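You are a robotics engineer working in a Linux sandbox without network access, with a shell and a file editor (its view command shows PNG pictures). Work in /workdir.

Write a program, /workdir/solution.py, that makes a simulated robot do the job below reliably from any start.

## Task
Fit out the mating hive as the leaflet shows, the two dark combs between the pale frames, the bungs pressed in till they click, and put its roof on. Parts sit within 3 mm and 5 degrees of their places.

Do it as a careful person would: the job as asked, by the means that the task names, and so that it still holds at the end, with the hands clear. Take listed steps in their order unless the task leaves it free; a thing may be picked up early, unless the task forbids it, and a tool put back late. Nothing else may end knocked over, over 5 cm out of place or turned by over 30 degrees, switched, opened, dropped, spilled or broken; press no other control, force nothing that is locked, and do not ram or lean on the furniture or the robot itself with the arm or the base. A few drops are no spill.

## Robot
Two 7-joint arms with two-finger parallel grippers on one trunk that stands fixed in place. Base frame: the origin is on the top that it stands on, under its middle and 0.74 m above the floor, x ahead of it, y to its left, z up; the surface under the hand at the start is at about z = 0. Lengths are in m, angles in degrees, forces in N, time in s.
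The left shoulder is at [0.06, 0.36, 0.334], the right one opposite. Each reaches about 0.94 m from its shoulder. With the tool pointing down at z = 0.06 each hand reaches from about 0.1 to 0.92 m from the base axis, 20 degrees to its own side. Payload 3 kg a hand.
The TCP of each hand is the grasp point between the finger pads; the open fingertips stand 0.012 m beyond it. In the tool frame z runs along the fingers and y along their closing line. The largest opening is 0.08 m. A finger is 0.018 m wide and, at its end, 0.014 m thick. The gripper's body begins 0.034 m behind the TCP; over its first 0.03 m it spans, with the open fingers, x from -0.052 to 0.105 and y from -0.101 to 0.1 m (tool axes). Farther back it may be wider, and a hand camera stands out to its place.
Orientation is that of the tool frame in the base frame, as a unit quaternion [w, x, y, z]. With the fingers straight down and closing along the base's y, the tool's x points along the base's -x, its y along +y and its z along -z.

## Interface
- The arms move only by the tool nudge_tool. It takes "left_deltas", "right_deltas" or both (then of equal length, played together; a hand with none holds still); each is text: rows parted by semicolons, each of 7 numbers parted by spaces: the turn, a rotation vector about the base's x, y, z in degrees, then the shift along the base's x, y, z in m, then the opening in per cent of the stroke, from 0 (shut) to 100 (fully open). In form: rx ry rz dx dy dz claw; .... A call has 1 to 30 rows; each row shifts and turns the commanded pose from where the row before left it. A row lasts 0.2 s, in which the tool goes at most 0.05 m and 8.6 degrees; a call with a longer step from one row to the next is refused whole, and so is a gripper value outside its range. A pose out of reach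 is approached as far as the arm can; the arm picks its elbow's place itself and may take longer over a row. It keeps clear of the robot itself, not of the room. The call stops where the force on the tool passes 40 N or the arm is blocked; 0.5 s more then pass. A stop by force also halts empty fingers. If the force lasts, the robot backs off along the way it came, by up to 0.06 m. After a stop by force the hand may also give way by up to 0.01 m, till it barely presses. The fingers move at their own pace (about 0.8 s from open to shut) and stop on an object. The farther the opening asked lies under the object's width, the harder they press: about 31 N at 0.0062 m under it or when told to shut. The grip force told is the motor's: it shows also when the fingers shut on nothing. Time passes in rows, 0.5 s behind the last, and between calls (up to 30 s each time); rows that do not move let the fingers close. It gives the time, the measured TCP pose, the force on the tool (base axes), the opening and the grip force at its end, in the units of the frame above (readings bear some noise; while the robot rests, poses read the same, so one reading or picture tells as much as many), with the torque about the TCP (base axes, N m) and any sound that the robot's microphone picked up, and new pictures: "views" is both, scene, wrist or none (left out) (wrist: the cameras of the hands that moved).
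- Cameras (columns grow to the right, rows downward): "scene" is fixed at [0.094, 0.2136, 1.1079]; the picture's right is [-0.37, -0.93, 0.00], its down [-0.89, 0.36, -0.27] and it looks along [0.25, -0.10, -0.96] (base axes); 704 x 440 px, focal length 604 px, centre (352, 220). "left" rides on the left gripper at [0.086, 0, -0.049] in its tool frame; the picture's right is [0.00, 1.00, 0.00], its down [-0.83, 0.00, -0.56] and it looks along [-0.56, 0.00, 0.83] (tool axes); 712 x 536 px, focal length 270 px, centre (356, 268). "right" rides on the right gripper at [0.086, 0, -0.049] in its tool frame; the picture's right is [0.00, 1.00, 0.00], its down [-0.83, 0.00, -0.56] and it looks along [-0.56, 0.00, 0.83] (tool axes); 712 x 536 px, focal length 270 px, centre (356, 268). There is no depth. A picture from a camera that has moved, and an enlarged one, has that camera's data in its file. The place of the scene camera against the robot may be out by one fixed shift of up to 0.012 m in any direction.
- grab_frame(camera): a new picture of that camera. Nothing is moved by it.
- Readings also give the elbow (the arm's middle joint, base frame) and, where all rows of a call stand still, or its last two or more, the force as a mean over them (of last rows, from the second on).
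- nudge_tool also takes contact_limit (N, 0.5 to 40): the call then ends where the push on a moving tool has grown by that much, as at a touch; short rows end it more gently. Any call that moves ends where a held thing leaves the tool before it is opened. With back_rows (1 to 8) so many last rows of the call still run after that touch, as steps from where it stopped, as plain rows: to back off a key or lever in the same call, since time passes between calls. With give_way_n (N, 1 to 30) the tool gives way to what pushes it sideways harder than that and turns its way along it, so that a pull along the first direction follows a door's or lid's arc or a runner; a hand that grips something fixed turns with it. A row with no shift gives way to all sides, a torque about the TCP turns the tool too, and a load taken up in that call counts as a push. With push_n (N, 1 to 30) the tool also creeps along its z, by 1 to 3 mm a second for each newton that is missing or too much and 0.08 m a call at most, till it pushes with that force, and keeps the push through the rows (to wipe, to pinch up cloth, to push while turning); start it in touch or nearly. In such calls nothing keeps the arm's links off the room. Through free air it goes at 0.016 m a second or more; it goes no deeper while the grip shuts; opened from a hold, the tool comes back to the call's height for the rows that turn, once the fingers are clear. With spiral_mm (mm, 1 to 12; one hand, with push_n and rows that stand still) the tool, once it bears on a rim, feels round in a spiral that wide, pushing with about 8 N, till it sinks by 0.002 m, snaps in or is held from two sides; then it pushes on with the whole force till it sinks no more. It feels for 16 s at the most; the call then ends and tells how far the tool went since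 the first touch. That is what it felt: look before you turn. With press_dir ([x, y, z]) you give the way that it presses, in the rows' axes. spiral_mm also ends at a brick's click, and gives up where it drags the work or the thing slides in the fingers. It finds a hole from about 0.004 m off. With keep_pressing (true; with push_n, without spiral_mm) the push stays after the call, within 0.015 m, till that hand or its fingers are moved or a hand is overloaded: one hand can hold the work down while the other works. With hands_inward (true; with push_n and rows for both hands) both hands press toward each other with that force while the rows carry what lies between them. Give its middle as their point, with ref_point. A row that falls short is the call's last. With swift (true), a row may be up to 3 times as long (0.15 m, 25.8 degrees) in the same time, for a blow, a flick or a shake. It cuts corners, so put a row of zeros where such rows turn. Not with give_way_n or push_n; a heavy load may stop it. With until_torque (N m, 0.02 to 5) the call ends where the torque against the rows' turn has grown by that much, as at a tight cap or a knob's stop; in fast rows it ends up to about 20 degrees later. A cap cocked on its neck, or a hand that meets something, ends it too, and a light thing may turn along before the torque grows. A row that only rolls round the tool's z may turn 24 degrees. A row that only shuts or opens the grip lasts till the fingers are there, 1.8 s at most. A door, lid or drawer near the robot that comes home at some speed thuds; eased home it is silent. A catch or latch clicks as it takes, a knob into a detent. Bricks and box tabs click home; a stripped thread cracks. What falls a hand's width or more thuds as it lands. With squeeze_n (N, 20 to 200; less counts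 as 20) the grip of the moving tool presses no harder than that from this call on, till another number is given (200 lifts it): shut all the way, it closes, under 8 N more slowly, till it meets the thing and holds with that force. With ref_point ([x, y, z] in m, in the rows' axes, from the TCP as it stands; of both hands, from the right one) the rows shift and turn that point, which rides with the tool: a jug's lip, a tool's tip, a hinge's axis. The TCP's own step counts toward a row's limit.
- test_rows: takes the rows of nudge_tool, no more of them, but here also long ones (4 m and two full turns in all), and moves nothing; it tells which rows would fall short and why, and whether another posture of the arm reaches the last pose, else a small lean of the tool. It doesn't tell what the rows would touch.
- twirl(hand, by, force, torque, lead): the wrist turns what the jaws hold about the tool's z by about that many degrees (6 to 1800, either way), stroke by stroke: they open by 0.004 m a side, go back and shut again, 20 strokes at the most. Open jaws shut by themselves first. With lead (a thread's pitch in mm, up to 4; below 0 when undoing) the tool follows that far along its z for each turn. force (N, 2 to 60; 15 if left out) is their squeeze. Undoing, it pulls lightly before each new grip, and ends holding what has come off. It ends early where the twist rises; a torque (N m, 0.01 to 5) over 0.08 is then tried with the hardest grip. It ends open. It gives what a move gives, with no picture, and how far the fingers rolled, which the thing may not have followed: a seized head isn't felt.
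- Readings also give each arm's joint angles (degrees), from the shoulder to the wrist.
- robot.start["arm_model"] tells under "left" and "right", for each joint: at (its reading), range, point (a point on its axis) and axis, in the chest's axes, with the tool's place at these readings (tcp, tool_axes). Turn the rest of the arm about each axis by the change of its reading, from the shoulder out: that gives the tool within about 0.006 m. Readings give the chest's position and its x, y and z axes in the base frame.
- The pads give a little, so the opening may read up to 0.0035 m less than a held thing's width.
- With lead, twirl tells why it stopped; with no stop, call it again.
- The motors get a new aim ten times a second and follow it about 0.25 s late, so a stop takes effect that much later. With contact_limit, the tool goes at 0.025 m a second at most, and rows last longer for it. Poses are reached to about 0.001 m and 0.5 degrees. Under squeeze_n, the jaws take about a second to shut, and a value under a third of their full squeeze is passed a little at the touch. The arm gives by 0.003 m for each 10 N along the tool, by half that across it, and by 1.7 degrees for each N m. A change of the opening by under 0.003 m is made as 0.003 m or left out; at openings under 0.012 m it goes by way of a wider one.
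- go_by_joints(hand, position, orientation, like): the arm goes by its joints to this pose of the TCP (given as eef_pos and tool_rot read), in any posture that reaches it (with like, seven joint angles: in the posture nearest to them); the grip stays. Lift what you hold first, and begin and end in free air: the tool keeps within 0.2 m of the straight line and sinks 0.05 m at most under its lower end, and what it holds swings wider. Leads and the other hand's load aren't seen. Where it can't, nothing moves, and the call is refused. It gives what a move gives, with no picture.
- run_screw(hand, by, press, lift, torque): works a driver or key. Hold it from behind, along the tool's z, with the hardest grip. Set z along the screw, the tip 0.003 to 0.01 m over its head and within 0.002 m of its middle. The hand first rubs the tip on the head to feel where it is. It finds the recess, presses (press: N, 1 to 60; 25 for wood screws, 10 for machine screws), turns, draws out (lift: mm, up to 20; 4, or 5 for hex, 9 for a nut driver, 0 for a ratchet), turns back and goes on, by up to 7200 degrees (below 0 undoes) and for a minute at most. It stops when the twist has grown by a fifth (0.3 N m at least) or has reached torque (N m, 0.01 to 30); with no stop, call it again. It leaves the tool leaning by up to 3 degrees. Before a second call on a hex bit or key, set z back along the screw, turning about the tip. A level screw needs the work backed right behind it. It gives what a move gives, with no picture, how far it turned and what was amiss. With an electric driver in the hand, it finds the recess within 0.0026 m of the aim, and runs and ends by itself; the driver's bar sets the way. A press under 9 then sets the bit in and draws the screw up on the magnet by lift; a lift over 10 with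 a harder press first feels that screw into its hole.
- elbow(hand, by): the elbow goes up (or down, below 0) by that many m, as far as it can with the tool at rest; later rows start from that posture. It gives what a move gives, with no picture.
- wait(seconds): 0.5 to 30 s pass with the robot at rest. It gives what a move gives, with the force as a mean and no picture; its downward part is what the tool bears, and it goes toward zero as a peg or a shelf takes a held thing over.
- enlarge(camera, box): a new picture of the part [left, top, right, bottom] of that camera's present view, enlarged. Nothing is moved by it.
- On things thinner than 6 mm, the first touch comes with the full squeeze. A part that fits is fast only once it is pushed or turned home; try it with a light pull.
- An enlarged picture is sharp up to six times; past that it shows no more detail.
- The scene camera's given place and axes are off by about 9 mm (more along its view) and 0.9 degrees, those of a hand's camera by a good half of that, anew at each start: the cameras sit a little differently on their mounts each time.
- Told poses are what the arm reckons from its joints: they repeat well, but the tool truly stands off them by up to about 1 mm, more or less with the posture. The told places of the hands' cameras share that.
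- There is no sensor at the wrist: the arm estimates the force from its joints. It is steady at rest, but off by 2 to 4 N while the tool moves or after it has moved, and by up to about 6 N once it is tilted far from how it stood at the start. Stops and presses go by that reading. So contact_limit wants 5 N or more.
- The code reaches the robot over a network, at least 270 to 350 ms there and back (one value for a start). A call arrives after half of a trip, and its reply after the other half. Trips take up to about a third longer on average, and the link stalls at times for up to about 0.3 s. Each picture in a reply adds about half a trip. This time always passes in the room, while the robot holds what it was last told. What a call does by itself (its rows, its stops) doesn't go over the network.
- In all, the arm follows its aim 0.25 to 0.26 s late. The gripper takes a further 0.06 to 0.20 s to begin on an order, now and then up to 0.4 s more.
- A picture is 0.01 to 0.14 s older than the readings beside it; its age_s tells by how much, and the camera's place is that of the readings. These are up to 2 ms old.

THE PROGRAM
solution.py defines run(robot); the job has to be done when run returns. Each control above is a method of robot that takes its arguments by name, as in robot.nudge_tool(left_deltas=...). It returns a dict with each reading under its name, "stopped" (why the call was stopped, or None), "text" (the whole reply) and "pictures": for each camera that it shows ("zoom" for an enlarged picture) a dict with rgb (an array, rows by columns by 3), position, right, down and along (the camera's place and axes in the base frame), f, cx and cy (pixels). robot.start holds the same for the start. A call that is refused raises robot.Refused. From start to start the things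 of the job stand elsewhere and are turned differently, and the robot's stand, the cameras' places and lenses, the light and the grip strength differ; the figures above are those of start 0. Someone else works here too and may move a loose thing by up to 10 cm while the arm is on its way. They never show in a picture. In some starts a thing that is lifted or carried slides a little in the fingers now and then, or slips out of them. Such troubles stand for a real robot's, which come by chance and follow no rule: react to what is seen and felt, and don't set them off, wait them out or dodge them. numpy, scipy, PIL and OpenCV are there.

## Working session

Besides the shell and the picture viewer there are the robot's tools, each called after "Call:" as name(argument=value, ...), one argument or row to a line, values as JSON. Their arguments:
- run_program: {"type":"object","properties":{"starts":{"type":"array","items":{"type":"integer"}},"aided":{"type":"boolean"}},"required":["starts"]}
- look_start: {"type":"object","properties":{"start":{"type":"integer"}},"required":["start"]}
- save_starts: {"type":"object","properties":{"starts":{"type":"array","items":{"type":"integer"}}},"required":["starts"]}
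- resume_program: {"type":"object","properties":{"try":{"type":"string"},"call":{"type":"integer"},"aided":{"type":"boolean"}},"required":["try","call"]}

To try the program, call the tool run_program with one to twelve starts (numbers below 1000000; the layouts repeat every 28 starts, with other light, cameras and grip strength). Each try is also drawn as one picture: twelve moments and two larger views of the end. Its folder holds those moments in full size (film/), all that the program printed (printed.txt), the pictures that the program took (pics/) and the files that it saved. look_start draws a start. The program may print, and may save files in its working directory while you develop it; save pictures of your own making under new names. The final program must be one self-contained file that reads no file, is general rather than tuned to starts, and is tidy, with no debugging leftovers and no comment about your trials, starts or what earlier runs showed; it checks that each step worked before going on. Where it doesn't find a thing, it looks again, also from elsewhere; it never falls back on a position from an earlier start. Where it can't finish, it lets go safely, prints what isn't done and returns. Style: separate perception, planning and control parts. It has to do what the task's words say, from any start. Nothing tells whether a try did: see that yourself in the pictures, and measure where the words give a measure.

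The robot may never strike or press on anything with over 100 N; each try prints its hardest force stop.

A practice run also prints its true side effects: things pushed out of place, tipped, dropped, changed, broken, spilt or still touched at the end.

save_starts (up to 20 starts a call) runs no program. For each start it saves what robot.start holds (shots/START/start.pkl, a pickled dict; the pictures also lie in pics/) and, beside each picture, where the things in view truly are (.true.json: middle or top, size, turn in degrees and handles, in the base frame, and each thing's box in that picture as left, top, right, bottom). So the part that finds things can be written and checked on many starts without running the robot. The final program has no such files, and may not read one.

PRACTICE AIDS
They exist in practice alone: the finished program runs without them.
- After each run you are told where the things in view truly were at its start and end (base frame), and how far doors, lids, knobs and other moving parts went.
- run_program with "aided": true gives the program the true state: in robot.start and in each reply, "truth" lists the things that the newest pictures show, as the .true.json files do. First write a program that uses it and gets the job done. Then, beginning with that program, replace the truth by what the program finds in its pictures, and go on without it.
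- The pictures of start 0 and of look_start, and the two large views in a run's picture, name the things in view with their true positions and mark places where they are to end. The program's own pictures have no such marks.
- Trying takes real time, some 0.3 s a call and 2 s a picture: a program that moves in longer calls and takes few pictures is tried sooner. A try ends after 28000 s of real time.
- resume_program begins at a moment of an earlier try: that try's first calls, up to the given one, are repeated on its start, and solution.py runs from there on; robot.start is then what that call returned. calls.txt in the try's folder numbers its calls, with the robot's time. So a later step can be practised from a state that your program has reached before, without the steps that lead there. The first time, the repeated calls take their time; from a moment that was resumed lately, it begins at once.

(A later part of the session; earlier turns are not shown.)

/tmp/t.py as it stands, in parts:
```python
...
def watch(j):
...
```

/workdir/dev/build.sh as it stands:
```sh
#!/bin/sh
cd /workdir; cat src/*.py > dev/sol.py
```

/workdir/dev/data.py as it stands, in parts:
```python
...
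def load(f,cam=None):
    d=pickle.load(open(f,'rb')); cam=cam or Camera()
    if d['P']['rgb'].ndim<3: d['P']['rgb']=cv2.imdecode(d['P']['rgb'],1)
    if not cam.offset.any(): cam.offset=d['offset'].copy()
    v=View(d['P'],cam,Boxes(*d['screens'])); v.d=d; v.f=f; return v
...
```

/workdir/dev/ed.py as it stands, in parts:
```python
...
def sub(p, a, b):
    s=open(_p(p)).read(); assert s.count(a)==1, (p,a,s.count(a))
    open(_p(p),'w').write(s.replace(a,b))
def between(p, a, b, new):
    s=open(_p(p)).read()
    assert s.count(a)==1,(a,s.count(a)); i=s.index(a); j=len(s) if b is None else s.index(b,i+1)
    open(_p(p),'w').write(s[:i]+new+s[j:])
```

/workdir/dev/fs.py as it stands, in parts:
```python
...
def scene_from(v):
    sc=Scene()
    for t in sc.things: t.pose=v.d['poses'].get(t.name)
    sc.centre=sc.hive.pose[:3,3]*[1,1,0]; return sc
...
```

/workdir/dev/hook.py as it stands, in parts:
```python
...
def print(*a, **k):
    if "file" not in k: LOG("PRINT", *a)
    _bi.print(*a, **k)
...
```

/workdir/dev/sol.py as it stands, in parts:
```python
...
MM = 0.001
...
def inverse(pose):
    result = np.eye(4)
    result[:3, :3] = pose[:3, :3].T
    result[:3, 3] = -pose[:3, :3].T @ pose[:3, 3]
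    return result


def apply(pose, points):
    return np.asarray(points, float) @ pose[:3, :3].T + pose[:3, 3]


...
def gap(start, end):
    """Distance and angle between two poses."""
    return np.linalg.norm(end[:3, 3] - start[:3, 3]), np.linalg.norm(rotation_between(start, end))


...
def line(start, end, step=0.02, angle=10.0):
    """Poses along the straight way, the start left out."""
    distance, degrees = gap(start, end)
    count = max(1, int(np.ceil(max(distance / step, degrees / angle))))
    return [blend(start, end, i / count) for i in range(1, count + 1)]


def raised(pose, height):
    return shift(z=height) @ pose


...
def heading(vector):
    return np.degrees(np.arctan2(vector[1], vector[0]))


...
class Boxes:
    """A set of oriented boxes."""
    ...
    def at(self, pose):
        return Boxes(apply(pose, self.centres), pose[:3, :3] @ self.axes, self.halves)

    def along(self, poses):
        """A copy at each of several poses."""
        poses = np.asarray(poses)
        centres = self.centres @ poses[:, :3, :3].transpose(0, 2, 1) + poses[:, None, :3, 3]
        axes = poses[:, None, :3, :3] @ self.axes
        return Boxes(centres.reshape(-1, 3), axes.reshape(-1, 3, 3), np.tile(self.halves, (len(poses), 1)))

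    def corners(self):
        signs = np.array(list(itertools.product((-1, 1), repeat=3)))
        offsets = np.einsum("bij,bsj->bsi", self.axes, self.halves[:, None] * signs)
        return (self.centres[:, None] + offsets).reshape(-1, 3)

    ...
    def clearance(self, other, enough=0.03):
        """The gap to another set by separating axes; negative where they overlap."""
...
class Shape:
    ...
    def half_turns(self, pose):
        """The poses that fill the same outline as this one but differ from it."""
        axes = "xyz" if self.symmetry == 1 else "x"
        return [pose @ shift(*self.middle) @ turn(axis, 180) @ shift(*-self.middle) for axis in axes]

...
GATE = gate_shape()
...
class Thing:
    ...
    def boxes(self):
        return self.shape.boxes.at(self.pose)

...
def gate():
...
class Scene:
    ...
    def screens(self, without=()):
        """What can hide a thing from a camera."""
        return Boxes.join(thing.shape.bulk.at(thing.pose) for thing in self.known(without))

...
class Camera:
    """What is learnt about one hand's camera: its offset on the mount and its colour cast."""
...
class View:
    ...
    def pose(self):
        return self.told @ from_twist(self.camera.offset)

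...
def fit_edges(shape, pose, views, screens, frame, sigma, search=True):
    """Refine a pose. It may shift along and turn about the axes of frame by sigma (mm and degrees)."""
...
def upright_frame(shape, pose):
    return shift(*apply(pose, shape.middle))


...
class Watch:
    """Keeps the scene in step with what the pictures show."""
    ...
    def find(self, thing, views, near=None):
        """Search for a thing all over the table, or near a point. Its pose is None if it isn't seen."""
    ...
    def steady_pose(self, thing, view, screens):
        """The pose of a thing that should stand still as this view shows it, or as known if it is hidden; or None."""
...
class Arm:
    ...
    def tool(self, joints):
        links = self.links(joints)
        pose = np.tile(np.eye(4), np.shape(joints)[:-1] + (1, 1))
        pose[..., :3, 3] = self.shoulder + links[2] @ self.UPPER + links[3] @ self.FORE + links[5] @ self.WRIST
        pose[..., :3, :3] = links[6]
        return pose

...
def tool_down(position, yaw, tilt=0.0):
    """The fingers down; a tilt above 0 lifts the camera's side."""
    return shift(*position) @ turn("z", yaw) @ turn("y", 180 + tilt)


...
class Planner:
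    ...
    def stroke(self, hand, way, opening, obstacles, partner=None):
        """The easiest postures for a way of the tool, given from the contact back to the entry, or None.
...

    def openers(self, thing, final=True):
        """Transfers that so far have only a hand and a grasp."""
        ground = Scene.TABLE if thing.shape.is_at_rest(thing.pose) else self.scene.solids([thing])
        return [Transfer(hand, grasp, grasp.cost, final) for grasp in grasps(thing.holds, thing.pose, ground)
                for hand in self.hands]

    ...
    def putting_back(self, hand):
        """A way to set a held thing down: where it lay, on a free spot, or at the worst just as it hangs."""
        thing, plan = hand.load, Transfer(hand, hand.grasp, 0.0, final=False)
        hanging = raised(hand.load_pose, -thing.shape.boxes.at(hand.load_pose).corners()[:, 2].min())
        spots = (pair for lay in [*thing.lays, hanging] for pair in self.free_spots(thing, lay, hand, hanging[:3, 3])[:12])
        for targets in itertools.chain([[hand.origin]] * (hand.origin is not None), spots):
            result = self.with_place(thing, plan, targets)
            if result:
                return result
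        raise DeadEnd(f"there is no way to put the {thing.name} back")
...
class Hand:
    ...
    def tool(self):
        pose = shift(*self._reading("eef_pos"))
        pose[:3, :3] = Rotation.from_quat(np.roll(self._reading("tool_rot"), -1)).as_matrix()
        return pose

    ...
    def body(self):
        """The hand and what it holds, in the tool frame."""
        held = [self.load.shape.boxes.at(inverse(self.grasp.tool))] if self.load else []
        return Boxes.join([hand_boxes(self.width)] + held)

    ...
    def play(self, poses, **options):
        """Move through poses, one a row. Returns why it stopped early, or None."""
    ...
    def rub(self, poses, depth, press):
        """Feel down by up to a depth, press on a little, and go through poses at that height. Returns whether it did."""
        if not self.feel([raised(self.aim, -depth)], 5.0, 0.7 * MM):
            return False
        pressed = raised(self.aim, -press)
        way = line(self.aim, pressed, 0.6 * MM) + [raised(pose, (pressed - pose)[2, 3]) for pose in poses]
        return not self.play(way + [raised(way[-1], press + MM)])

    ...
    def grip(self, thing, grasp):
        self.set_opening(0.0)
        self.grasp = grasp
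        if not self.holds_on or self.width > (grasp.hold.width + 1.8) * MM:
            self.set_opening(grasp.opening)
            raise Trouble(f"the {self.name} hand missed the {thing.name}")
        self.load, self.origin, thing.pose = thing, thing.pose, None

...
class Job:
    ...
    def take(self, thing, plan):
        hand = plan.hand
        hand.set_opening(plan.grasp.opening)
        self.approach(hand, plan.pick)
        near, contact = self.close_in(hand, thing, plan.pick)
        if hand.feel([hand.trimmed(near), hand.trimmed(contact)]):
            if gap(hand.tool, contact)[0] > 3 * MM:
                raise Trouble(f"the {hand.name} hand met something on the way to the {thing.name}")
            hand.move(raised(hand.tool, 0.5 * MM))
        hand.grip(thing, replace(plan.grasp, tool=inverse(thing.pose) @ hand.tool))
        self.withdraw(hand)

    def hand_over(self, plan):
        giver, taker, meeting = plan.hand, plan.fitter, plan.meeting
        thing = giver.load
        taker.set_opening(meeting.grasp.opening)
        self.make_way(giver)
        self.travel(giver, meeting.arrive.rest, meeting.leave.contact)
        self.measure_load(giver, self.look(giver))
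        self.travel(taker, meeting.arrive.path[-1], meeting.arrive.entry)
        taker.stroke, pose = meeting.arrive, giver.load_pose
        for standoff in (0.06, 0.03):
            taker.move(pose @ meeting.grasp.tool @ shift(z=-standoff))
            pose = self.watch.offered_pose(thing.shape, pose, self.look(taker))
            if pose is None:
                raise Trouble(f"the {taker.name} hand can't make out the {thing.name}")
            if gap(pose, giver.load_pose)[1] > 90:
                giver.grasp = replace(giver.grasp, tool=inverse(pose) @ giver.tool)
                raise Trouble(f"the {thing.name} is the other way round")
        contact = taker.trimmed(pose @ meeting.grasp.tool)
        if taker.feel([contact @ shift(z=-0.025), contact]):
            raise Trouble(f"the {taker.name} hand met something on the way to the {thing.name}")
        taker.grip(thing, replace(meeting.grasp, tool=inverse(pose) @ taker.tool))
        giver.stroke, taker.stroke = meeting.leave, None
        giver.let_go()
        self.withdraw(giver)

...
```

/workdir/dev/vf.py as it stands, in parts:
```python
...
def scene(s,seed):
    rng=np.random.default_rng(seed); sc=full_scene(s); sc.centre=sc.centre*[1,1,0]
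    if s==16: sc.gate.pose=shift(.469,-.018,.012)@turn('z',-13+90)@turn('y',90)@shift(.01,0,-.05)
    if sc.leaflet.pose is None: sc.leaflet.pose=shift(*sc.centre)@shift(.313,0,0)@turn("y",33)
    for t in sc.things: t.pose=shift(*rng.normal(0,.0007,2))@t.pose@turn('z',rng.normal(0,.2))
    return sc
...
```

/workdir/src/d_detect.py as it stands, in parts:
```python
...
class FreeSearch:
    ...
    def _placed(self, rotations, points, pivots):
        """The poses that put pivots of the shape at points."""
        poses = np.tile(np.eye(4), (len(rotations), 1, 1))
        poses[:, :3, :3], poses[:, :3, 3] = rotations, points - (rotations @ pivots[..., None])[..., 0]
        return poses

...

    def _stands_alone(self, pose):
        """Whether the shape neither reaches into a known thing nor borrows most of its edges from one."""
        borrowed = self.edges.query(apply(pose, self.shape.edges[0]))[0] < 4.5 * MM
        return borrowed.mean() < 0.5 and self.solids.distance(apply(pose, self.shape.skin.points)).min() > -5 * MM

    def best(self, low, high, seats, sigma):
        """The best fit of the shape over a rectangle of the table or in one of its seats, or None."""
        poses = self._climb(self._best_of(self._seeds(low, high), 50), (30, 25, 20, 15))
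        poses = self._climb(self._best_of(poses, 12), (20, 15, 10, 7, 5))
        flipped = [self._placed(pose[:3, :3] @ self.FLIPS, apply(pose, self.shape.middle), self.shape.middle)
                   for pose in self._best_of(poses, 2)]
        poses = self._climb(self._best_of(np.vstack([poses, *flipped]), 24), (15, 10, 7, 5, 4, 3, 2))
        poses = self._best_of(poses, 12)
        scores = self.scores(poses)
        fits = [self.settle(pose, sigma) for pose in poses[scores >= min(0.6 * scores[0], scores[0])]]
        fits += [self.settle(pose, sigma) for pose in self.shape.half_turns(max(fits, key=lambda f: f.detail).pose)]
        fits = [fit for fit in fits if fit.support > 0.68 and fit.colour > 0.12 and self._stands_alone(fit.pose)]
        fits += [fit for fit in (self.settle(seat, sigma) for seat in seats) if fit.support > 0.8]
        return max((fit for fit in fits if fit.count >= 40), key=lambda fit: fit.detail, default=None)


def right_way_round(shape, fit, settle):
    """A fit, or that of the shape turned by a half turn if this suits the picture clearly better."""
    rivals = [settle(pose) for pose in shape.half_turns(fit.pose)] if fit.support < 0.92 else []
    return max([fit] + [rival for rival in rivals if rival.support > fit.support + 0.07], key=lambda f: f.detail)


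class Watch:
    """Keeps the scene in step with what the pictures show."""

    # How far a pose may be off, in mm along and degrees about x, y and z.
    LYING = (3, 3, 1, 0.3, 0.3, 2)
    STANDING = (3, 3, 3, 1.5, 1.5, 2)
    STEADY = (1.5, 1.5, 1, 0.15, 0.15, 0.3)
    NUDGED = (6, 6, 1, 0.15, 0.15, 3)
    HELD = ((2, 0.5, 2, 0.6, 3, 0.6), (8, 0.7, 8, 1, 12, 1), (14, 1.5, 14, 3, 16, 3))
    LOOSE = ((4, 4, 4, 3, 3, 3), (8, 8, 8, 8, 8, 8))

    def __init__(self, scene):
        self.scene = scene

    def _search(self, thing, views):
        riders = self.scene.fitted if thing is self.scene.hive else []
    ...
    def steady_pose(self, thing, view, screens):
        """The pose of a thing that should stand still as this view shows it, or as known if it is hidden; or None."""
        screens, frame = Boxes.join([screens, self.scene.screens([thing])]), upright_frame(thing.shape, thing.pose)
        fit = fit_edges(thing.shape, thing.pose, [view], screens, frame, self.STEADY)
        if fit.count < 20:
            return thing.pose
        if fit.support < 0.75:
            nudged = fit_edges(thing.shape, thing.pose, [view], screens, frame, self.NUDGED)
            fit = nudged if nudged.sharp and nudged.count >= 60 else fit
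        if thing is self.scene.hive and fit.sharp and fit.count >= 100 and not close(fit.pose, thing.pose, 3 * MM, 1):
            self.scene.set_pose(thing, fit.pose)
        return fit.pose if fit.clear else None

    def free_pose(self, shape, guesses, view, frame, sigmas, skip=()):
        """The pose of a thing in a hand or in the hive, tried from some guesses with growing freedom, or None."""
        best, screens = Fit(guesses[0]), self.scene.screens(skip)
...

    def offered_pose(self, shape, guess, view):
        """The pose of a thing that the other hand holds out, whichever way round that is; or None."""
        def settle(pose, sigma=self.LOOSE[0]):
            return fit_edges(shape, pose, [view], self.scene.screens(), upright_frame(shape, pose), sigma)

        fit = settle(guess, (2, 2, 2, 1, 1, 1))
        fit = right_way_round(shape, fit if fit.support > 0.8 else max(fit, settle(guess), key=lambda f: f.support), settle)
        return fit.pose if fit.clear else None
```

View /workdir/runs/032_start197/film.png

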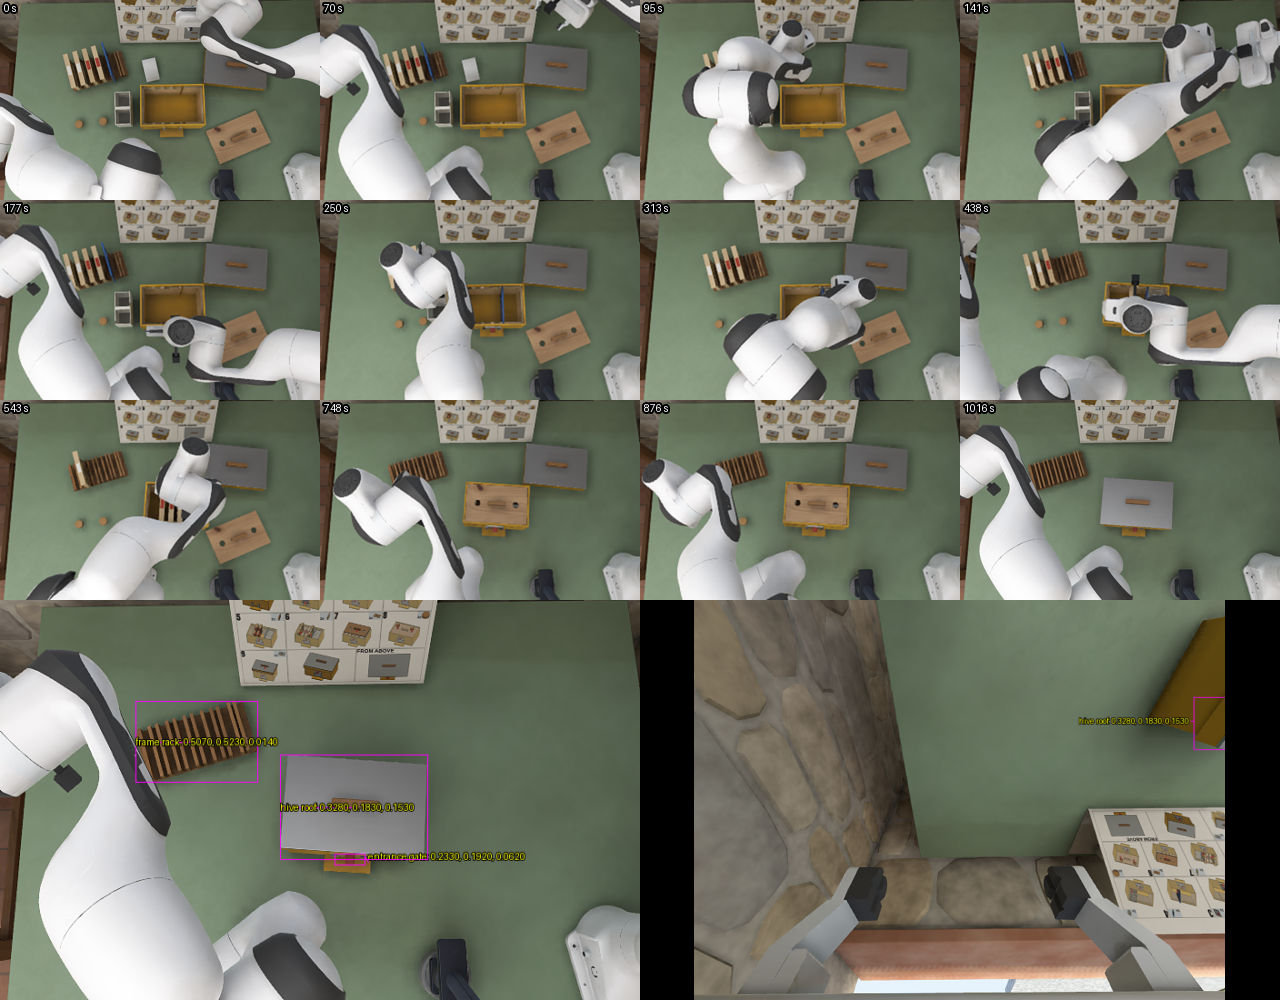

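```bash
cd /workdir; sed -n 231,318p runs/032_start197/log.txt | cut -c1-190; echo ......; sed -n 506,545p runs/032_start197/log.txt | cut -c1-190;  echo ......; sed -n 622,644p runs/032_start197/log.txt | cut -c1-190
```

```text
STEP take
#148 t=324.5 nudge l n=1  p=[324.8 120.6 269.7] F=[0.3 1.7 0.5] M=[-0.28  0.01 -0.12] w=26.0  
#149 t=328.0 go_by l n=1  p=[513.2 502.6 270.2] F=[-0.1  0.4  1.9] M=[-0.1  -0.19  0.05] w=26.0  ['LIKE [-15.   0.  -2. 125.  -0.  69.  -1.] GOT [ -8.   0. -10. 125.  -0.  70.  -1.]']
#150 t=328.0 grab_frame left
    fit COMB s=3 sup=1.00 n=114 d=[-0.17  0.08 -0.23] r=[-0.02  0.31  0.03] -> [512.8 503.    8.7] [ 0.17  0.18 16.43]
#151 t=331.0 nudge l n=4  p=[514.5 502.8 155.8] F=[-3.4  1.5  1.5] M=[-0.2  -0.36  0.23] w=26.0  
#152 t=331.0 grab_frame left
    fit COMB s=3 sup=1.00 n=114 d=[0.11 0.31 0.14] r=[ 0.09 -0.05  0.04] -> [512.9 503.3   8.9] [ 0.26  0.12 16.47]
#153 t=335.0 nudge l n=12 {'contact_limit': 6.0} p=[512.5 503.2 110.2] F=[-1.3  1.5  0.5] M=[ 0.01 -0.23  0.06] w=26.0  
#154 t=336.2 nudge l n=1  p=[512.5 503.3 110.2] F=[-1.4  1.8  0.6] M=[ 0.01 -0.24  0.07] w=19.2  
#155 t=337.9 nudge l n=4  p=[512.1 502.6 139.9] F=[-0.7  0.9 -0.7] M=[-0.15 -0.08  0.04] w=19.2  
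#156 t=338.9 nudge l n=1  p=[512.9 502.6 155.7] F=[-0.8  1.6  0.5] M=[-0.21 -0.17  0.03] w=19.2  
#157 t=340.7 nudge l n=4  p=[512.2 502.8 269.4] F=[-0.1  0.7  0.9] M=[-0.02 -0.09  0.08] w=18.9  
STEP insert
#158 t=342.7 go_by l n=1  p=[358.5 387.1 280.6] F=[ 0.2 -0.3  1.1] M=[ 0.01 -0.13  0.04] w=0.0 stopped (left hand): the held thing left the tool ['heard: thud', 'LIKE [  4. -39.  -6. 162.  -
#159 t=343.9 nudge l n=1  p=[359.6 387.3 280.1] F=[1.3 1.4 0.9] M=[-0.27  0.01  0.08] w=26.0  
PRINT first comb: the first comb slipped out of the left hand
STEP look_round
#160 t=345.6 go_by l n=1  p=[345.  386.  384.2] F=[-2.1  0.7  1. ] M=[ 0.01 -0.29  0.19] w=26.0  
#161 t=345.6 grab_frame left
#162 t=347.8 go_by l n=1  p=[283.6 379.7 354.6] F=[-0.4  0.1  1.4] M=[-0.06 -0.22  0.1 ] w=26.0  
#163 t=347.8 grab_frame left
#164 t=351.4 go_by l n=1  p=[346.3 462.  354.9] F=[-1.7  0.  -1. ] M=[-0.02 -0.12  0.09] w=26.0  
#165 t=351.4 grab_frame left
#166 t=356.9 go_by l n=1  p=[359.8 310.8 354.6] F=[-0.9  1.6  0.3] M=[-0.2  -0.1   0.29] w=26.0  
#167 t=356.9 grab_frame left
  best COMB sup=0.00 col=0.00 n=0 [0. 0. 0.] [0. 0. 0.] 0.9s
  free COMB sup=0.97 col=0.52 n=1186 [425.8 378.6   3.9] [26.97 -0.12 -7.54] mid [420.02 335.94  88.55] 5.2s
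LIES first comb #167 mid [420. 336.  89.] up [0.   0.45 0.89]
PLAN fit first comb right cost 5.2 tilt 15  (35, 0, 95) w20  0.7s
STEP take
#168 t=370.5 nudge r n=1  p=[ 379.6 -360.3  414.1] F=[ 2.6 -0.6  0.4] M=[-0.15  0.29 -0.04] w=25.5  
#169 t=373.4 go_by l n=1  p=[380.  650.3 414.6] F=[-0.2  0.5  0.5] M=[-0.13 -0.06  0.  ] w=26.0  
#170 t=376.9 go_by r n=1  p=[451.2 308.2 270.2] F=[1.7 0.3 1.2] M=[ 0.02  0.2  -0.22] w=25.5  
#171 t=376.9 grab_frame right
    fit COMB s=3 sup=0.93 n=247 d=[-0.31 -0.27 -0.13] r=[-0.4   0.27  0.14] -> [425.5 378.5   3.6] [26.57  0.06 -7.3 ]
#172 t=380.4 nudge r n=5  p=[452.1 308.8 134.6] F=[1.7 1.  1.2] M=[-0.19  0.38 -0.12] w=25.5  
#173 t=380.4 grab_frame right
    fit COMB s=3 sup=0.97 n=50 d=[ 0.77 -0.1  -0.56] r=[ 0.06 -0.09 -0.01] -> [426.3 378.5   3.1] [26.63 -0.01 -7.35]
#174 t=384.2 nudge r n=12 {'contact_limit': 6.0} p=[455.  328.7  95.3] F=[2.3 0.8 2.1] M=[-0.18  0.04 -0.16] w=25.5  
#175 t=385.4 nudge r n=1  p=[454.9 328.7  94.9] F=[2.4 0.9 2. ] M=[-0.16  0.07 -0.17] w=19.0  
#176 t=387.0 nudge r n=4  p=[453.4 315.6 121.9] F=[ 3.   4.9 -1.5] M=[-0.09  0.27 -0.37] w=19.0  
#177 t=388.1 nudge r n=1  p=[452.8 308.5 136.5] F=[ 1.5  5.6 -1.4] M=[-0.18  0.26 -0.36] w=19.0  
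#178 t=389.9 nudge r n=5  p=[452.8 307.5 269. ] F=[ 2.1  1.9 -1.2] M=[-0.24  0.18 -0.13] w=19.0  
STEP insert
#179 t=392.3 go_by r n=1  p=[360.2  27.6 269.6] F=[2.4 1.3 0.6] M=[-0.21  0.26 -0.19] w=19.0  ['LIKE [ 51.  -0.  -2. 127.  13.  64.  42.] GOT [ 46.   0.   3. 127.  13.  64.  42.]']
#180 t=392.3 grab_frame right
    fit COMB s=2 sup=0.95 n=93 d=[ 1.61  1.02 -0.75] r=[ 0.08 -0.68 -0.37] -> [327.   28.2 165.9] [ 0.12 -0.71 -0.19]
    fit HIVE s=1.5 sup=0.36 n=395 d=[ 0.03 -1.15 -0.14] r=[ 0.01 -0.   -0.09] -> [324.9 199.1  -0.2] [ 0.01 -0.    0.  ]
    fit HIVE s=6 sup=0.70 n=397 d=[ 3.88 -6.87  0.32] r=[ 0.02  0.   -4.63] -> [328.7 193.4   0.3] [ 0.02  0.   -4.54]
PRINT first comb: the hive isn't seen where it was
PLAN fit first comb right cost 2.3 tilt 16 FROM HAND (35, 0, 95) w20  0.1s
STEP insert
#181 t=395.3 go_by r n=1  p=[359.5  28.2 270.4] F=[2.8 0.4 1.2] M=[-0.15  0.2  -0.19] w=19.0  
#182 t=395.3 grab_frame right
    fit COMB s=2 sup=0.94 n=93 d=[ 0.07 -0.46 -0.24] r=[ 0.   -0.23  0.11] -> [325.3  28.2 166.8] [ 0.18 -0.37  0.37]
    fit HIVE s=1.5 sup=0.34 n=399 d=[ 0.33 -1.39 -0.3 ] r=[ 0.01  0.01 -0.08] -> [325.2 198.9  -0.3] [0.01 0.01 0.02]
    fit HIVE s=6 sup=0.70 n=401 d=[ 3.87 -7.05  0.22] r=[ 0.   -0.04 -4.66] -> [328.7 193.2   0.2] [ 0.   -0.04 -4.57]
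PRINT first comb: the hive isn't seen where it was
PLAN fit first comb right cost 2.4 tilt 16 FROM HAND (35, 0, 95) w20  0.1s
STEP insert
#183 t=400.2 go_by l n=1  p=[413.5 698.7 417.8] F=[ 1.4 -0.2  1.3] M=[0.06 0.01 0.14] w=26.0  
#184 t=401.8 go_by r n=1  p=[409.6 -71.8 320.7] F=[2.3 1.5 0.5] M=[-0.25  0.41 -0.22] w=19.0  
#185 t=405.7 go_by r n=1  p=[427.2 355.1 500. ] F=[ 1.1  0.8 -2. ] M=[ 0.03 -0.04 -0.07] w=19.0  
#186 t=407.1 go_by r n=1  p=[290.1 371.7 269.7] F=[ 2.5  0.7 -0.6] M=[-0.35  0.35  0.  ] w=19.0  
#187 t=407.1 grab_frame right
    fit COMB s=2 sup=1.00 n=93 d=[-0.42 -0.5   1.36] r=[-0.05  0.41  0.07] -> [325.7 372.4 167.8] [   0.      0.62 -179.65]
    fit HIVE s=1.5 sup=0.33 n=412 d=[1.79 0.19 0.02] r=[0.   0.02 0.02] -> [326.6 200.5  -0. ] [0.   0.02 0.11]
    fit HIVE s=6 sup=0.92 n=405 d=[  2.53 -15.51   0.67] r=[-0.02  0.01 -4.72] -> [327.4 184.8   0.6] [-0.02  0.01 -4.63]
#188 t=409.0 nudge r n=1  p=[293.4 359.3 270.9] F=[ 1.7  1.9 -1.3] M=[-0.35  0.26 -0.04] w=19.0  
#189 t=411.0 nudge r n=6  p=[293.9 207.2 270.1] F=[ 1.9  2.  -0.9] M=[-0.38  0.2  -0.03] w=19.0  
#190 t=412.2 nudge r n=2  p=[293.8 207.4 250.1] F=[ 1.9  1.2 -0.1] M=[-0.22  0.23  0.02] w=19.0  
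#191 t=412.2 grab_frame right
    fit COMB s=2 sup=1.00 n=94 d=[-1.1  -0.14  0.2 ] r=[-0.03  0.18  0.05] -> [328.8 205.1 147.9] [ -0.02  -0.12 175.3 ]
    fit HIVE s=1.5 sup=0.96 n=410 d=[ 0.18  0.29 -0.03] r=[ 0.01 -0.01  0.05] -> [327.6 185.1   0.6] [-0.01  0.   -4.58]
#192 t=416.1 nudge r n=12 {'contact_limit': 8.0} p=[294.2 207.7 228.2] F=[ 1.7  1.9 -0.1] M=[-0.15  0.27  0.04] w=19.0  
#193 t=420.8 nudge r n=19 {'contact_limit': 8.0} p=[294.4 207.5 156.4] F=[1.9 1.  0.8] M=[-0.22  0.25  0.12] w=19.0  
#194 t=421.8 nudge r n=1  p=[294.4 207.5 156.5] F=[1.9 1.  0.8] M=[-0.22  0.23  0.13] w=19.0  
#195 t=421.8 grab_frame right
    fit COMB s=2 sup=1.00 n=93 d=[-0.39  0.3  -0.53] r=[0.01 0.1  0.05] -> [329.8 204.8  53.7] [ -0.03  -0.02 175.24]
    fit HIVE s=1.5 sup=0.88 n=280 d=[ 0.46 -0.02 -0.1 ] r=[-0.   -0.03  0.03] -> [327.8 184.7   0.5] [-0.02 -0.01 -4.6 ]
#196 t=425.7 nudge r n=12 {'contact_limit': 8.0} p=[293.4 207.4 132.5] F=[1.5 1.  0.2] M=[-0.27  0.2   0.12] w=19.0  
#197 t=427.1 nudge r n=3 {'contact_limit': 8.0} p=[293.5 207.8 126.8] F=[1.9 0.3 4.4] M=[-0.38  0.37  0.1 ] w=19.0  
#198 t=429.1 nudge r n=1  p=[293.3 207.8 126.8] F=[1.7 1.1 0.5] M=[-0.35  0.18  0.07] w=22.1  
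#199 t=430.7 nudge r n=4  p=[293.7 207.2 154.9] F=[ 1.2  1.2 -1.3] M=[-0.18  0.03 -0.3 ] w=22.1  
#200 t=432.3 nudge r n=4  p=[293.2 207.4 251.5] F=[ 0.9  0.9 -0.9] M=[-0.36 -0.04 -0.18] w=22.1  
#201 t=433.3 nudge r n=1  p=[293.6 207.6 270.9] F=[ 1.9  0.5 -0.5] M=[-0.36  0.17 -0.07] w=22.1  
#202 t=434.9 nudge r n=1  p=[293.5 207.7 271.1] F=[ 2.2  0.  -0.1] M=[-0.24  0.21 -0.07] w=80.1  
......
STEP take
#320 t=640.3 nudge l n=1  p=[327.4 184.  270.3] F=[ 0.   2.1 -1.1] M=[-0.2   0.06  0.02] w=49.6  
#321 t=644.4 go_by l n=1  p=[267.7 595.4 269.5] F=[-0.5 -0.6 -0.1] M=[-0.05 -0.07  0.18] w=49.6  
#322 t=644.4 grab_frame left
    fit BUNG s=3 sup=0.86 n=57 d=[-0.66  0.23 -0.14] r=[-0.   -0.01 -0.03] -> [267.  595.2   0.3] [-0.    0.   22.87]
#323 t=648.3 nudge l n=7  p=[267.2 595.8  69. ] F=[-0.2 -0.1  1. ] M=[-0.26 -0.3   0.21] w=49.6  
#324 t=648.3 grab_frame left
    fit BUNG s=3 sup=0.89 n=57 d=[ 1.41 -0.24 -0.52] r=[-0.    0.   -0.02] -> [268.4 595.6  -0.2] [-0.    0.01 22.84]
#325 t=652.1 nudge l n=12 {'contact_limit': 6.0} p=[268.3 595.3  22.4] F=[-0.7  0.6  0.5] M=[-0.12 -0.24  0.21] w=49.6  
#326 t=653.5 nudge l n=1  p=[268.3 595.3  22.5] F=[-0.7  0.8  0.5] M=[-0.13 -0.21  0.21] w=31.8  
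#327 t=655.2 nudge l n=4  p=[268.3 594.9  52.6] F=[-0.6 -0.4  1. ] M=[ 0.07 -0.16  0.02] w=31.8  
#328 t=656.5 nudge l n=1  p=[268.  594.9  68.2] F=[ 1.1  0.7 -0.8] M=[-0.16  0.04  0.19] w=0.0 stopped in row 1 (left hand): the held thing left the tool 
#329 t=657.9 nudge l n=1  p=[268.1 594.9  68.1] F=[ 1.1  0.7 -0.7] M=[-0.17  0.02  0.18] w=50.0  
PRINT first bung: the first bung slipped out of the left hand
#330 t=659.6 nudge l n=4  p=[268.6 594.8  98.3] F=[-0.6 -0.2 -0.4] M=[-0.17 -0.16  0.02] w=50.0  
#331 t=661.8 nudge l n=6  p=[268.  594.2 269.5] F=[-1.7  0.  -0.1] M=[-0.06 -0.24  0.05] w=50.0  
STEP look_round
#332 t=663.5 go_by l n=1  p=[253.6 595.5 383.3] F=[-0.1 -0.1 -1.5] M=[-0.31 -0.06  0.09] w=50.0  
#333 t=663.5 grab_frame left
#334 t=665.5 go_by l n=1  p=[198.1 564.9 354.8] F=[-1.   1.6  0.8] M=[-0.05  0.02  0.  ] w=50.0  
#335 t=665.5 grab_frame left
#336 t=668.5 go_by l n=1  p=[207.2 640.5 354.8] F=[-0.9 -0.5  2.7] M=[-0.23 -0.36  0.21] w=50.0  
#337 t=668.5 grab_frame left
#338 t=674.1 go_by l n=1  p=[320.5 540.7 354.8] F=[-1.2  0.2  2.3] M=[-0.1  -0.19  0.06] w=50.0  
#339 t=674.1 grab_frame left
  best BUNG sup=0.83 col=0.85 n=228 [295.2 551.3  -0. ] [ 0.   -0.   10.17] 0.2s
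  free BUNG sup=0.88 col=0.47 n=275 [304.7 557.8   6.3] [ 53.5  -33.57 -30.46] mid [296.79 551.79  12.03] 3.6s
LIES first bung #339 mid [297. 552.  17.] up [0.55 0.67 0.5 ]
PLAN slide first bung left cost 2.1 d=[-21.12  36.9  -26.31] r=[0. 0. 0.] 14.7s
STEP slide
#340 t=696.7 nudge l n=1  p=[320.4 540.7 354.6] F=[-1.3  0.2  2.4] M=[-0.08 -0.2   0.07] w=59.8  
#341 t=699.8 go_by l n=1  p=[291.6 548.2 170.5] F=[ 0.6 -1.   2.5] M=[-0.02 -0.39  0.12] w=59.8  
#342 t=699.8 grab_frame left
    fit BUNG s=3 sup=0.82 n=71 d=[ 0.37 -0.91  0.11] r=[0.02 0.04 0.05] -> [305.  557.   10.6] [ 53.48 -33.58 -30.39]
    fit BUNG s=3 sup=0.73 n=102 d=[-1.84  2.51 -2.07] r=[-0.04  0.12  0.02] -> [286.6 542.7  20.3] [-126.48  -33.64  -30.52]
#343 t=702.2 nudge l n=3  p=[291.9 547.7  95.5] F=[ 0.4 -0.6  0.9] M=[-0.21 -0.21  0.26] w=59.8  
#344 t=702.2 grab_frame left
    fit BUNG s=3 sup=0.60 n=60 d=[-1.48 -1.56 -0.55] r=[ 0.14 -0.16 -0.01] -> [304.4 556.7   8.8] [ 53.7  -33.67 -30.55]
    fit BUNG s=3 sup=0.61 n=105 d=[-2.12  2.31 -1.48] r=[-0.11  0.02  0.03] -> [286.2 543.   18.1] [-126.38  -33.65  -30.59]
  best BUNG sup=0.63 col=0.78 n=57 [295.9 550.6  -0.1] [ -0.    -0.   -15.49] 0.0s
......
PLAN slide first bung left cost 2.1 d=[35.12 35.55 -1.68] r=[0. 0. 0.] 15.4s
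STEP slide
#388 t=830.9 nudge l n=1  p=[339.6 488.1 354.7] F=[-1.4  2.8  1.2] M=[-0.26 -0.12  0.1 ] w=59.8  
#389 t=833.9 go_by l n=1  p=[293.9 549.5 157.5] F=[-2.   0.   2.4] M=[-0.22 -0.3   0.38] w=59.8  
#390 t=833.9 grab_frame left
    fit BUNG s=3 sup=0.94 n=108 d=[ 0.69 -0.06  1.21] r=[-0.91  0.3   0.04] -> [297.4 551.2  21.3] [-179.66    1.17   30.32]
#391 t=836.4 nudge l n=3  p=[293.9 550.2  82.4] F=[-1.1  0.   2.9] M=[-0.06 -0.44  0.33] w=59.8  
#392 t=836.4 grab_frame left
    fit BUNG s=3 sup=0.89 n=108 d=[0.17 0.02 0.55] r=[-0.69  0.2   0.02] -> [297.6 551.2  21.8] [179.65   0.97  30.3 ]
    fit BUNG s=3 sup=0.95 n=57 d=[-0.57 -0.05 -4.07] r=[ 0.03 -0.19  0.01] -> [296.8 550.5  -5.3] [-0.33  0.79 30.31]
#393 t=838.6 nudge l n=1  p=[293.8 550.2  82.6] F=[-1.2  0.   2.8] M=[-0.06 -0.46  0.31] w=0.0  
#394 t=841.5 nudge l n=10 {'contact_limit': 6.0} p=[293.7 550.   43.6] F=[-0.1 -0.3  2. ] M=[-0.14 -0.15  0.19] w=0.0  
#395 t=844.1 nudge l n=18 {'contact_limit': 5.0} p=[293.9 550.5  38.1] F=[-0.8 -0.7  3.5] M=[ 0.14 -0.32  0.37] w=0.0 stopped in row 9 (left hand): TOUCH 
#396 t=847.3 nudge l n=19  p=[312.7 545.7  38.3] F=[-1.8  0.7  1.4] M=[-0.08 -0.35  0.36] w=0.0 stopped in row 12 (left hand): the force on the tool passed its limit at 40 N (the readings ar
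#397 t=848.7 nudge l n=3  p=[312.8 545.4  57.8] F=[ 1.1 -1.1 -1.6] M=[-0.06  0.03  0.04] w=0.0  
#398 t=849.9 nudge l n=2  p=[312.5 545.1 107.7] F=[ 0.1 -1.   1. ] M=[-0.1  -0.24  0.12] w=0.0  
#399 t=851.6 nudge l n=4  p=[313.1 545.5 138. ] F=[-1.1 -1.6 -0.6] M=[ 0.11 -0.21  0.02] w=0.0  
#400 t=852.6 nudge l n=1  p=[313.  545.4 157.6] F=[-0.9 -1.   1.8] M=[-0.1  -0.15  0.13] w=0.0  
#401 t=854.2 nudge l n=1  p=[312.9 545.4 157.6] F=[-0.9 -1.   1.9] M=[-0.12 -0.17  0.13] w=79.9  
#402 t=854.2 grab_frame left
    fit BUNG s=3 sup=0.94 n=108 d=[-2.71 -1.4   1.16] r=[-0.33  0.29  0.01] -> [312.6 546.2  21.2] [179.32   0.68  30.3 ]
LIES first bung #402 mid [313. 546.  11.] up [-0.01  0.01 -1.  ]
PLAN fit first bung left cost 2.8 tilt 0  (0, 0, 15) w34 MEET 5.1s
```

```bash
cd /workdir; cat > /tmp/e1.py <<'EOF'
from ed import *
between('d_detect','def right_way_round(','class Watch:','''def right_way_round(shape, fit, settle):
    """A fit, or that of the shape turned by a half turn if this explains clearly more of the picture."""
    rivals = [rival for rival in map(settle, shape.half_turns(fit.pose)) if rival.support > 0.75]
    return max([fit, *rivals], key=lambda f: (f.support - 1 / 3) * f.count * (1.06 if f is fit else 1))


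''')
between('d_detect','    def offered_pose(','        return fit.pose if fit.clear else None\n\n\n' if False else '        fit = settle(guess, (2, 2, 2, 1, 1, 1))','''    def offered_pose(self, thing, guess, view):
        """The pose of a thing that the other hand holds out, or None. One that fell may be the other way round."""
        def settle(pose, sigma=self.LOOSE[0]):
            return fit_edges(thing.shape, pose, [view], self.scene.screens(), upright_frame(thing.shape, pose), sigma)

''')
sub('d_detect','''        fit = right_way_round(shape, fit if fit.support > 0.8 else max(fit, settle(guess), key=lambda f: f.support), settle)
''','''        fit = fit if fit.support > 0.8 else max(fit, settle(guess), key=lambda f: f.support)
        fit = fit if thing.lost_at is None else right_way_round(thing.shape, fit, settle)
''')
sub('h_job','self.watch.offered_pose(thing.shape, pose,','self.watch.offered_pose(thing, pose,')
sub('h_job','''                giver.grasp = replace(giver.grasp, tool=inverse(pose) @ giver.tool)
''','''                giver.origin = giver.origin @ inverse(giver.load_pose) @ pose
                giver.grasp = replace(giver.grasp, tool=inverse(pose) @ giver.tool)
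''')
sub('d_detect','''        if fit.support < 0.75:
            nudged = fit_edges(thing.shape, thing.pose, [view], screens, frame, self.NUDGED)
            fit = nudged if nudged.sharp and nudged.count >= 60 else fit
''','''        for sigma in self.NUDGED:
            if fit.support < 0.75:
                nudged = fit_edges(thing.shape, thing.pose, [view], screens, frame, sigma)
                fit = nudged if nudged.sharp and nudged.count >= 60 else fit
''')
sub('d_detect','NUDGED = (6, 6, 1, 0.15, 0.15, 3)','NUDGED = ((6, 6, 1, 0.15, 0.15, 3), (12, 12, 1, 0.15, 0.15, 4))')
sub('d_detect','''    def _stands_alone(self, pose):''','''    def _laid(self, pose):
        """A pose tipped onto each of the shape's six sides, on the table."""
        tips = [Rotation.align_vectors(Z, up)[0].as_matrix() for up in np.vstack([pose[:3, :3].T, -pose[:3, :3].T])]
        poses = self._placed(tips @ pose[:3, :3], apply(pose, self.shape.middle), self.shape.middle)
        return [raised(laid, -self.shape.screens.at(laid).corners()[:, 2].min()) for laid in poses]

    def _stands_alone(self, pose):''')
sub('d_detect','''        fits += [self.settle(pose, sigma) for pose in self.shape.half_turns(max(fits, key=lambda f: f.detail).pose)]
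''','''        for variants in (self._laid, self.shape.half_turns):
            fits += [self.settle(pose, sigma) for pose in variants(max(fits, key=lambda fit: fit.detail).pose)]
''')
sub('g_control','return not self.play(way + [raised(way[-1], press + MM)])','return not self.play(way + [raised(way[-1], press + MM)], contact_limit=22.0)')
sub('f_planner','''    def openers(self, thing, final=True):''','''    def way_off(self, hand):
        """The stroke that takes a new load away: straight up where the way back would drag it into a thing."""
        way, obstacles = hand.stroke.way, self.scene.obstacles(table=False)
        upward = [way[0], raised(way[0], (way[-1] - way[0])[2, 3])]
        back, up = (hand.body.along(line(*option[:2], step=0.01)).clearance(obstacles) for option in (way, upward))
        return replace(hand.stroke, way=upward) if back < min(up - 3 * MM, 0) else hand.stroke

    def openers(self, thing, final=True):''')
sub('h_job','''        hand.grip(thing, replace(plan.grasp, tool=inverse(thing.pose) @ hand.tool))
''','''        hand.grip(thing, replace(plan.grasp, tool=inverse(thing.pose) @ hand.tool))
        hand.stroke = self.planner.way_off(hand)
''')
sub('f_planner','''        hanging = raised(hand.load_pose, -thing.shape.boxes.at(hand.load_pose).corners()[:, 2].min())
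''','''        hanging = tool_down(hand.tool[:3, 3], 0) @ inverse(hand.grasp.tool)
        hanging = raised(hanging, -thing.shape.boxes.at(hanging).corners()[:, 2].min())
''')
sub('f_planner','or at the worst just as it hangs."""','or at the worst as it hangs from the fingers."""')
EOF
dev/py /tmp/e1.py; cat dev/ed.py; cat dev/data.py; cat dev/ftest.py; sed -n '/def offered_pose/,$p' src/d_detect.py
```

```text
def _p(p): return f'/workdir/src/{p}.py'
def sub(p, a, b):
    s=open(_p(p)).read(); assert s.count(a)==1, (p,a,s.count(a))
    open(_p(p),'w').write(s.replace(a,b))
def between(p, a, b, new):
    s=open(_p(p)).read()
    assert s.count(a)==1,(a,s.count(a)); i=s.index(a); j=len(s) if b is None else s.index(b,i+1)
    open(_p(p),'w').write(s[:i]+new+s[j:])
from plan import *
def load(f,cam=None):
    d=pickle.load(open(f,'rb')); cam=cam or Camera()
    if d['P']['rgb'].ndim<3: d['P']['rgb']=cv2.imdecode(d['P']['rgb'],1)
    if not cam.offset.any(): cam.offset=d['offset'].copy()
    v=View(d['P'],cam,Boxes(*d['screens'])); v.d=d; v.f=f; return v
def start_of(f): return int(f.split('_start')[1].split('/')[0].split('_')[0])
def scene_of(v):
    s=start_of(v.f); full=full_scene(s%28); 
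    if 'truth' in v.d['reply']:
        loose=true_scene(v.d['reply']['truth'])
        for a,b in zip(full.things,loose.things):
            if b.pose is not None: a.pose=b.pose
    if s%28==16 and full.parts[0].pose[2,3]<0.03: full.parts[0].pose=shift(.469,-.018,.012)@turn('z',-13+90)@turn('y',90)@shift(.01,0,-.05)
    return full
# ftest.py [make RUNNO...] | [filter regex] -> Watch.find on the pictures after each fall, against the truth
from fs import *
import re,glob,sol
KIND={n:k for k,v in NAMES.items() for n in v}
def make(nos):
    cases=[]
    for no in nos:
      for d in sorted(glob.glob(f'/workdir/runs/{no}_start*')):
        L=open(d+'/log.txt').read().split('\n'); name=None
        for l in L:
            m=re.search(r'PRINT .*: the (.*) slipped out',l)
            if m: name,ns=m[1],None
            if l.startswith('STEP look_round') and name and ns is None: ns=[]
            m=re.match(r'#(\d+) .*grab_frame',l)
            if m and name and ns is not None: ns.append(int(m[1]))
            if l.startswith('  best ') and name and ns:
                fs=[f'{d}/v{n:03d}.pkl' for n in ns]
                if all(map(os.path.exists,fs)):
                    ds=[pickle.load(open(f,'rb')) for f in fs]; poses=ds[0]['poses']
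                    later=sorted(glob.glob(d+'/v*.pkl'),key=lambda f:int(f.split('/v')[-1][:-4])); i=later.index(fs[0])
                    tr=[t for f in fs for t in pickle.load(open(f,'rb'))['reply'].get('truth',[]) if t['name']==KIND[name]]
                    others=[p for n,p in poses.items() if KIND[n]==KIND[name] and n!=name and p is not None]
                    sh=[t for t in Scene().things if t.name==name][0].shape; c=sh.boxes.corners(); c=(c.min(0)+c.max(0))/2
                    tr=[t for t in tr if all(np.linalg.norm(apply(p,c)-t['centre'])>.012 for p in others)]
                    cases.append(dict(fs=fs,name=name,truth=tr[-1] if tr else None,tag=f"{no}/{d.split('start')[1]}:{ns[0]}"))
                name=None
    return cases
def setup(c):
    cams={}; views=[load(f,cams.setdefault(pickle.load(open(f,'rb'))['offset'].tobytes(),Camera())) for f in c['fs']]
    sc=scene_from(views[0]); th=next(t for t in sc.things if t.name==c['name']); th.pose=None
    sc.fitted=[p for p in sc.parts if p.pose is not None and np.allclose(p.pose[:3,3],(sc.hive.pose@p.seat)[:3,3],atol=1e-6)]
    v=views[0]; th.lost_at=v.eye+v.pose[:3,2]*(0.05-v.eye[2])/v.pose[2,2]
    return sc,th,views
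def centre(th):
    c=th.shape.boxes.corners(); return apply(th.pose,(c.min(0)+c.max(0))/2)
def one(c):
    sc,th,views=setup(c); t0=time.time(); Watch(sc).find(th,views,th.lost_at); t=c['truth']
    err=None if th.pose is None or t is None else np.linalg.norm(centre(th)-t['centre'])*1000
    v='LOST' if th.pose is None else '?' if t is None else 'ok' if err<6 else 'WRONG'
    return v,f"{c['tag']} {c['name']} {v} err {err and round(err)} truth {t and (np.array(t['centre'])*1000).round()} tilt {t and t.get('tilt')} off {t and round(np.linalg.norm((t['centre']-th.lost_at)[:2])*1000)} {'' if th.pose is None else (centre(th)*1000).round()} {time.time()-t0:.0f}s"
if __name__=='__main__':
    from multiprocessing import Pool
    if sys.argv[1:2]==['make']: cs=make(sys.argv[2:]); pickle.dump(cs,open('falls.pkl','wb')); print(len(cs)); sys.exit()
    cs=[c for c in pickle.load(open('falls.pkl','rb')) if re.search((sys.argv[1:] or [''])[0],c['tag']+' '+c['name'])]; n={}
    for v,r in Pool(2).imap(one,cs):
        n[v]=n.get(v,0)+1
        if v!='ok' or len(sys.argv)>2: print(r,flush=True)
    print(n)
    def offered_pose(self, thing, guess, view):
        """The pose of a thing that the other hand holds out, or None. One that fell may be the other way round."""
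        def settle(pose, sigma=self.LOOSE[0]):
            return fit_edges(thing.shape, pose, [view], self.scene.screens(), upright_frame(thing.shape, pose), sigma)

        fit = settle(guess, (2, 2, 2, 1, 1, 1))
        fit = fit if fit.support > 0.8 else max(fit, settle(guess), key=lambda f: f.support)
        fit = fit if thing.lost_at is None else right_way_round(thing.shape, fit, settle)
        return fit.pose if fit.clear else None
```

```bash
cd /workdir; cat > /tmp/e2.py <<'EOF'
from ed import *
sub('h_job','''                giver.origin = giver.origin @ inverse(giver.load_pose) @ pose
''','''                giver.origin = None if giver.origin is None else giver.origin @ inverse(giver.load_pose) @ pose
''')
EOF
dev/py /tmp/e2.py; sh dev/build.sh; cat > /tmp/t1.py <<'EOF'
from fs import *
import glob,re
def fits_of(f):
    out=[]; h=open(f,'rb')
    while True:
        try: out.append(pickle.load(h))
        except EOFError: return out
for d in sorted(glob.glob('/workdir/runs/032_start*')):
    L=open(d+'/log.txt').read().split('\n'); i=L.index('STEP hand_over'); ns=[]
    for l in L[i:i+40]:
        m=re.match(r'#(\d+) .*grab_frame',l)
        if m: ns.append(int(m[1]))
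        if l.startswith('PRINT') or l=='STEP insert': break
    for n in ns[1:]:
        v=load(f'{d}/v{n:03d}.pkl'); sc=scene_from(v); g=fits_of(f'{d}/v{n:03d}.fits')[0][1]; w=Watch(sc); sc.gate.lost_at=np.zeros(3); sc.gate.pose=None
        res=[w.offered_pose(sc.gate,p,v) for p in [g]+GATE.half_turns(g)]
        print(d[-3:],n,['None' if r is None else int(gap(r,g)[1]) for r in res])
v=load('/workdir/runs/032_start197/v180.pkl'); sc=scene_from(v); f=fits_of('/workdir/runs/032_start197/v180.fits')
r=Watch(sc).steady_pose(sc.hive,v,Boxes(*f[1][5])); print(None if r is None else (r[:3,3],heading(r[:,0])))
for ns in ((333,335,337,339),(348+0,),):
    if len(ns)<2: continue
    cam=Camera(); vs=[load(f'/workdir/runs/032_start197/v{n}.pkl',cam) for n in ns]; sc=scene_from(vs[0]); b=sc.parts[8]; b.pose=None; b.lost_at=np.array([.268,.595,.05]); Watch(sc).find(b,vs,b.lost_at); print(b.pose.round(3))
EOF
dev/py /tmp/t1.py; (cd dev; timeout 560 ./py ftest.py)
```

```text
196 73 [0, 179, 179, 179]
196 75 [0, 179, 179, 179]
197 54 [0, 0, 0, 0]
197 56 [0, 0, 0, 0]
198 40 [0, 0, 0, 0]
198 42 [0, 0, 0, 0]
199 42 [0, 0, 0, 0]
200 53 [0, 1, 1, 1]
201 38 [0, 1, 0, 1]
202 53 [1, 1, 1, 1]
203 38 [0, 0, 0, 0]
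203 40 [0, 0, 0, 0]
204 54 [0, 0, 0, 0]
204 56 [0, 0, 0, 0]
205 74 [0, 0, 0, 0]
(array([0.328 , 0.1848, 0.0004]), np.float64(-4.528154137815572))
[[ 0.328  0.944  0.034  0.296]
 [ 0.945 -0.328  0.011  0.55 ]
 [ 0.021  0.028 -0.999  0.023]
 [ 0.     0.     0.     1.   ]]
031/1008:286 first pale frame LOST err None truth [708. 345.  65.] tilt 82 off 194  10s
031/1014:141 excluder LOST err None truth [ 702. -611.   56.] tilt 180 off 417  6s
031/1014:509 first pale frame LOST err None truth [270. 215.  50.] tilt 180 off 240  10s
031/1014:608 second pale frame WRONG err 232 truth [270. 215.  50.] tilt 180 off 231 [492. 150.  58.] 8s
031/1020:337 second pale frame WRONG err 135 truth [412.  42.  37.] tilt 91 off 134 [480. 157.  58.] 9s
031/1023:54 gate LOST err None truth [ 577. -418.   12.] tilt 85 off 349  9s
031/1023:566 first pale frame ? err None truth None tilt None off None [165.  86.  50.] 11s
031/1023:661 second pale frame ? err None truth None tilt None off None [463. 138.  58.] 9s
031/1023:680 second pale frame ? err None truth None tilt None off None [465. 138.  58.] 8s
031/1023:702 second pale frame ? err None truth None tilt None off None [465. 138.  58.] 10s
031/1023:757 crown board ? err None truth None tilt None off None [ 180. -560.   15.] 7s
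031/1023:825 first bung ? err None truth None tilt None off None [302.  18.  12.] 7s
031/1023:876 second bung ? err None truth None tilt None off None [307. 133.  12.] 5s
031/1023:925 roof ? err None truth None tilt None off None [ 467. -574.   32.] 9s
031/1029:542 second bung WRONG err 264 truth [443. 184.  12.] tilt 180 off 264 [236. 349.  19.] 6s
031/1029:579 second bung WRONG err 305 truth [443. 184.  12.] tilt 180 off 243 [138. 170.  12.] 6s
031/1029:662 second bung WRONG err 305 truth [443. 184.  12.] tilt 180 off 303 [138. 170.  12.] 5s
031/1032:40 gate LOST err None truth [ 631. -272.   31.] tilt 90 off 181  9s
031/1032:437 second comb WRONG err 165 truth [495. 141.  36.] tilt 88 off 54 [339. 194.  25.] 8s
031/1032:610 second pale frame WRONG err 6 truth [481. 357.  23.] tilt 106 off 143 [482. 358.  17.] 10s
{'ok': 86, 'LOST': 5, 'WRONG': 7, '?': 8}
```

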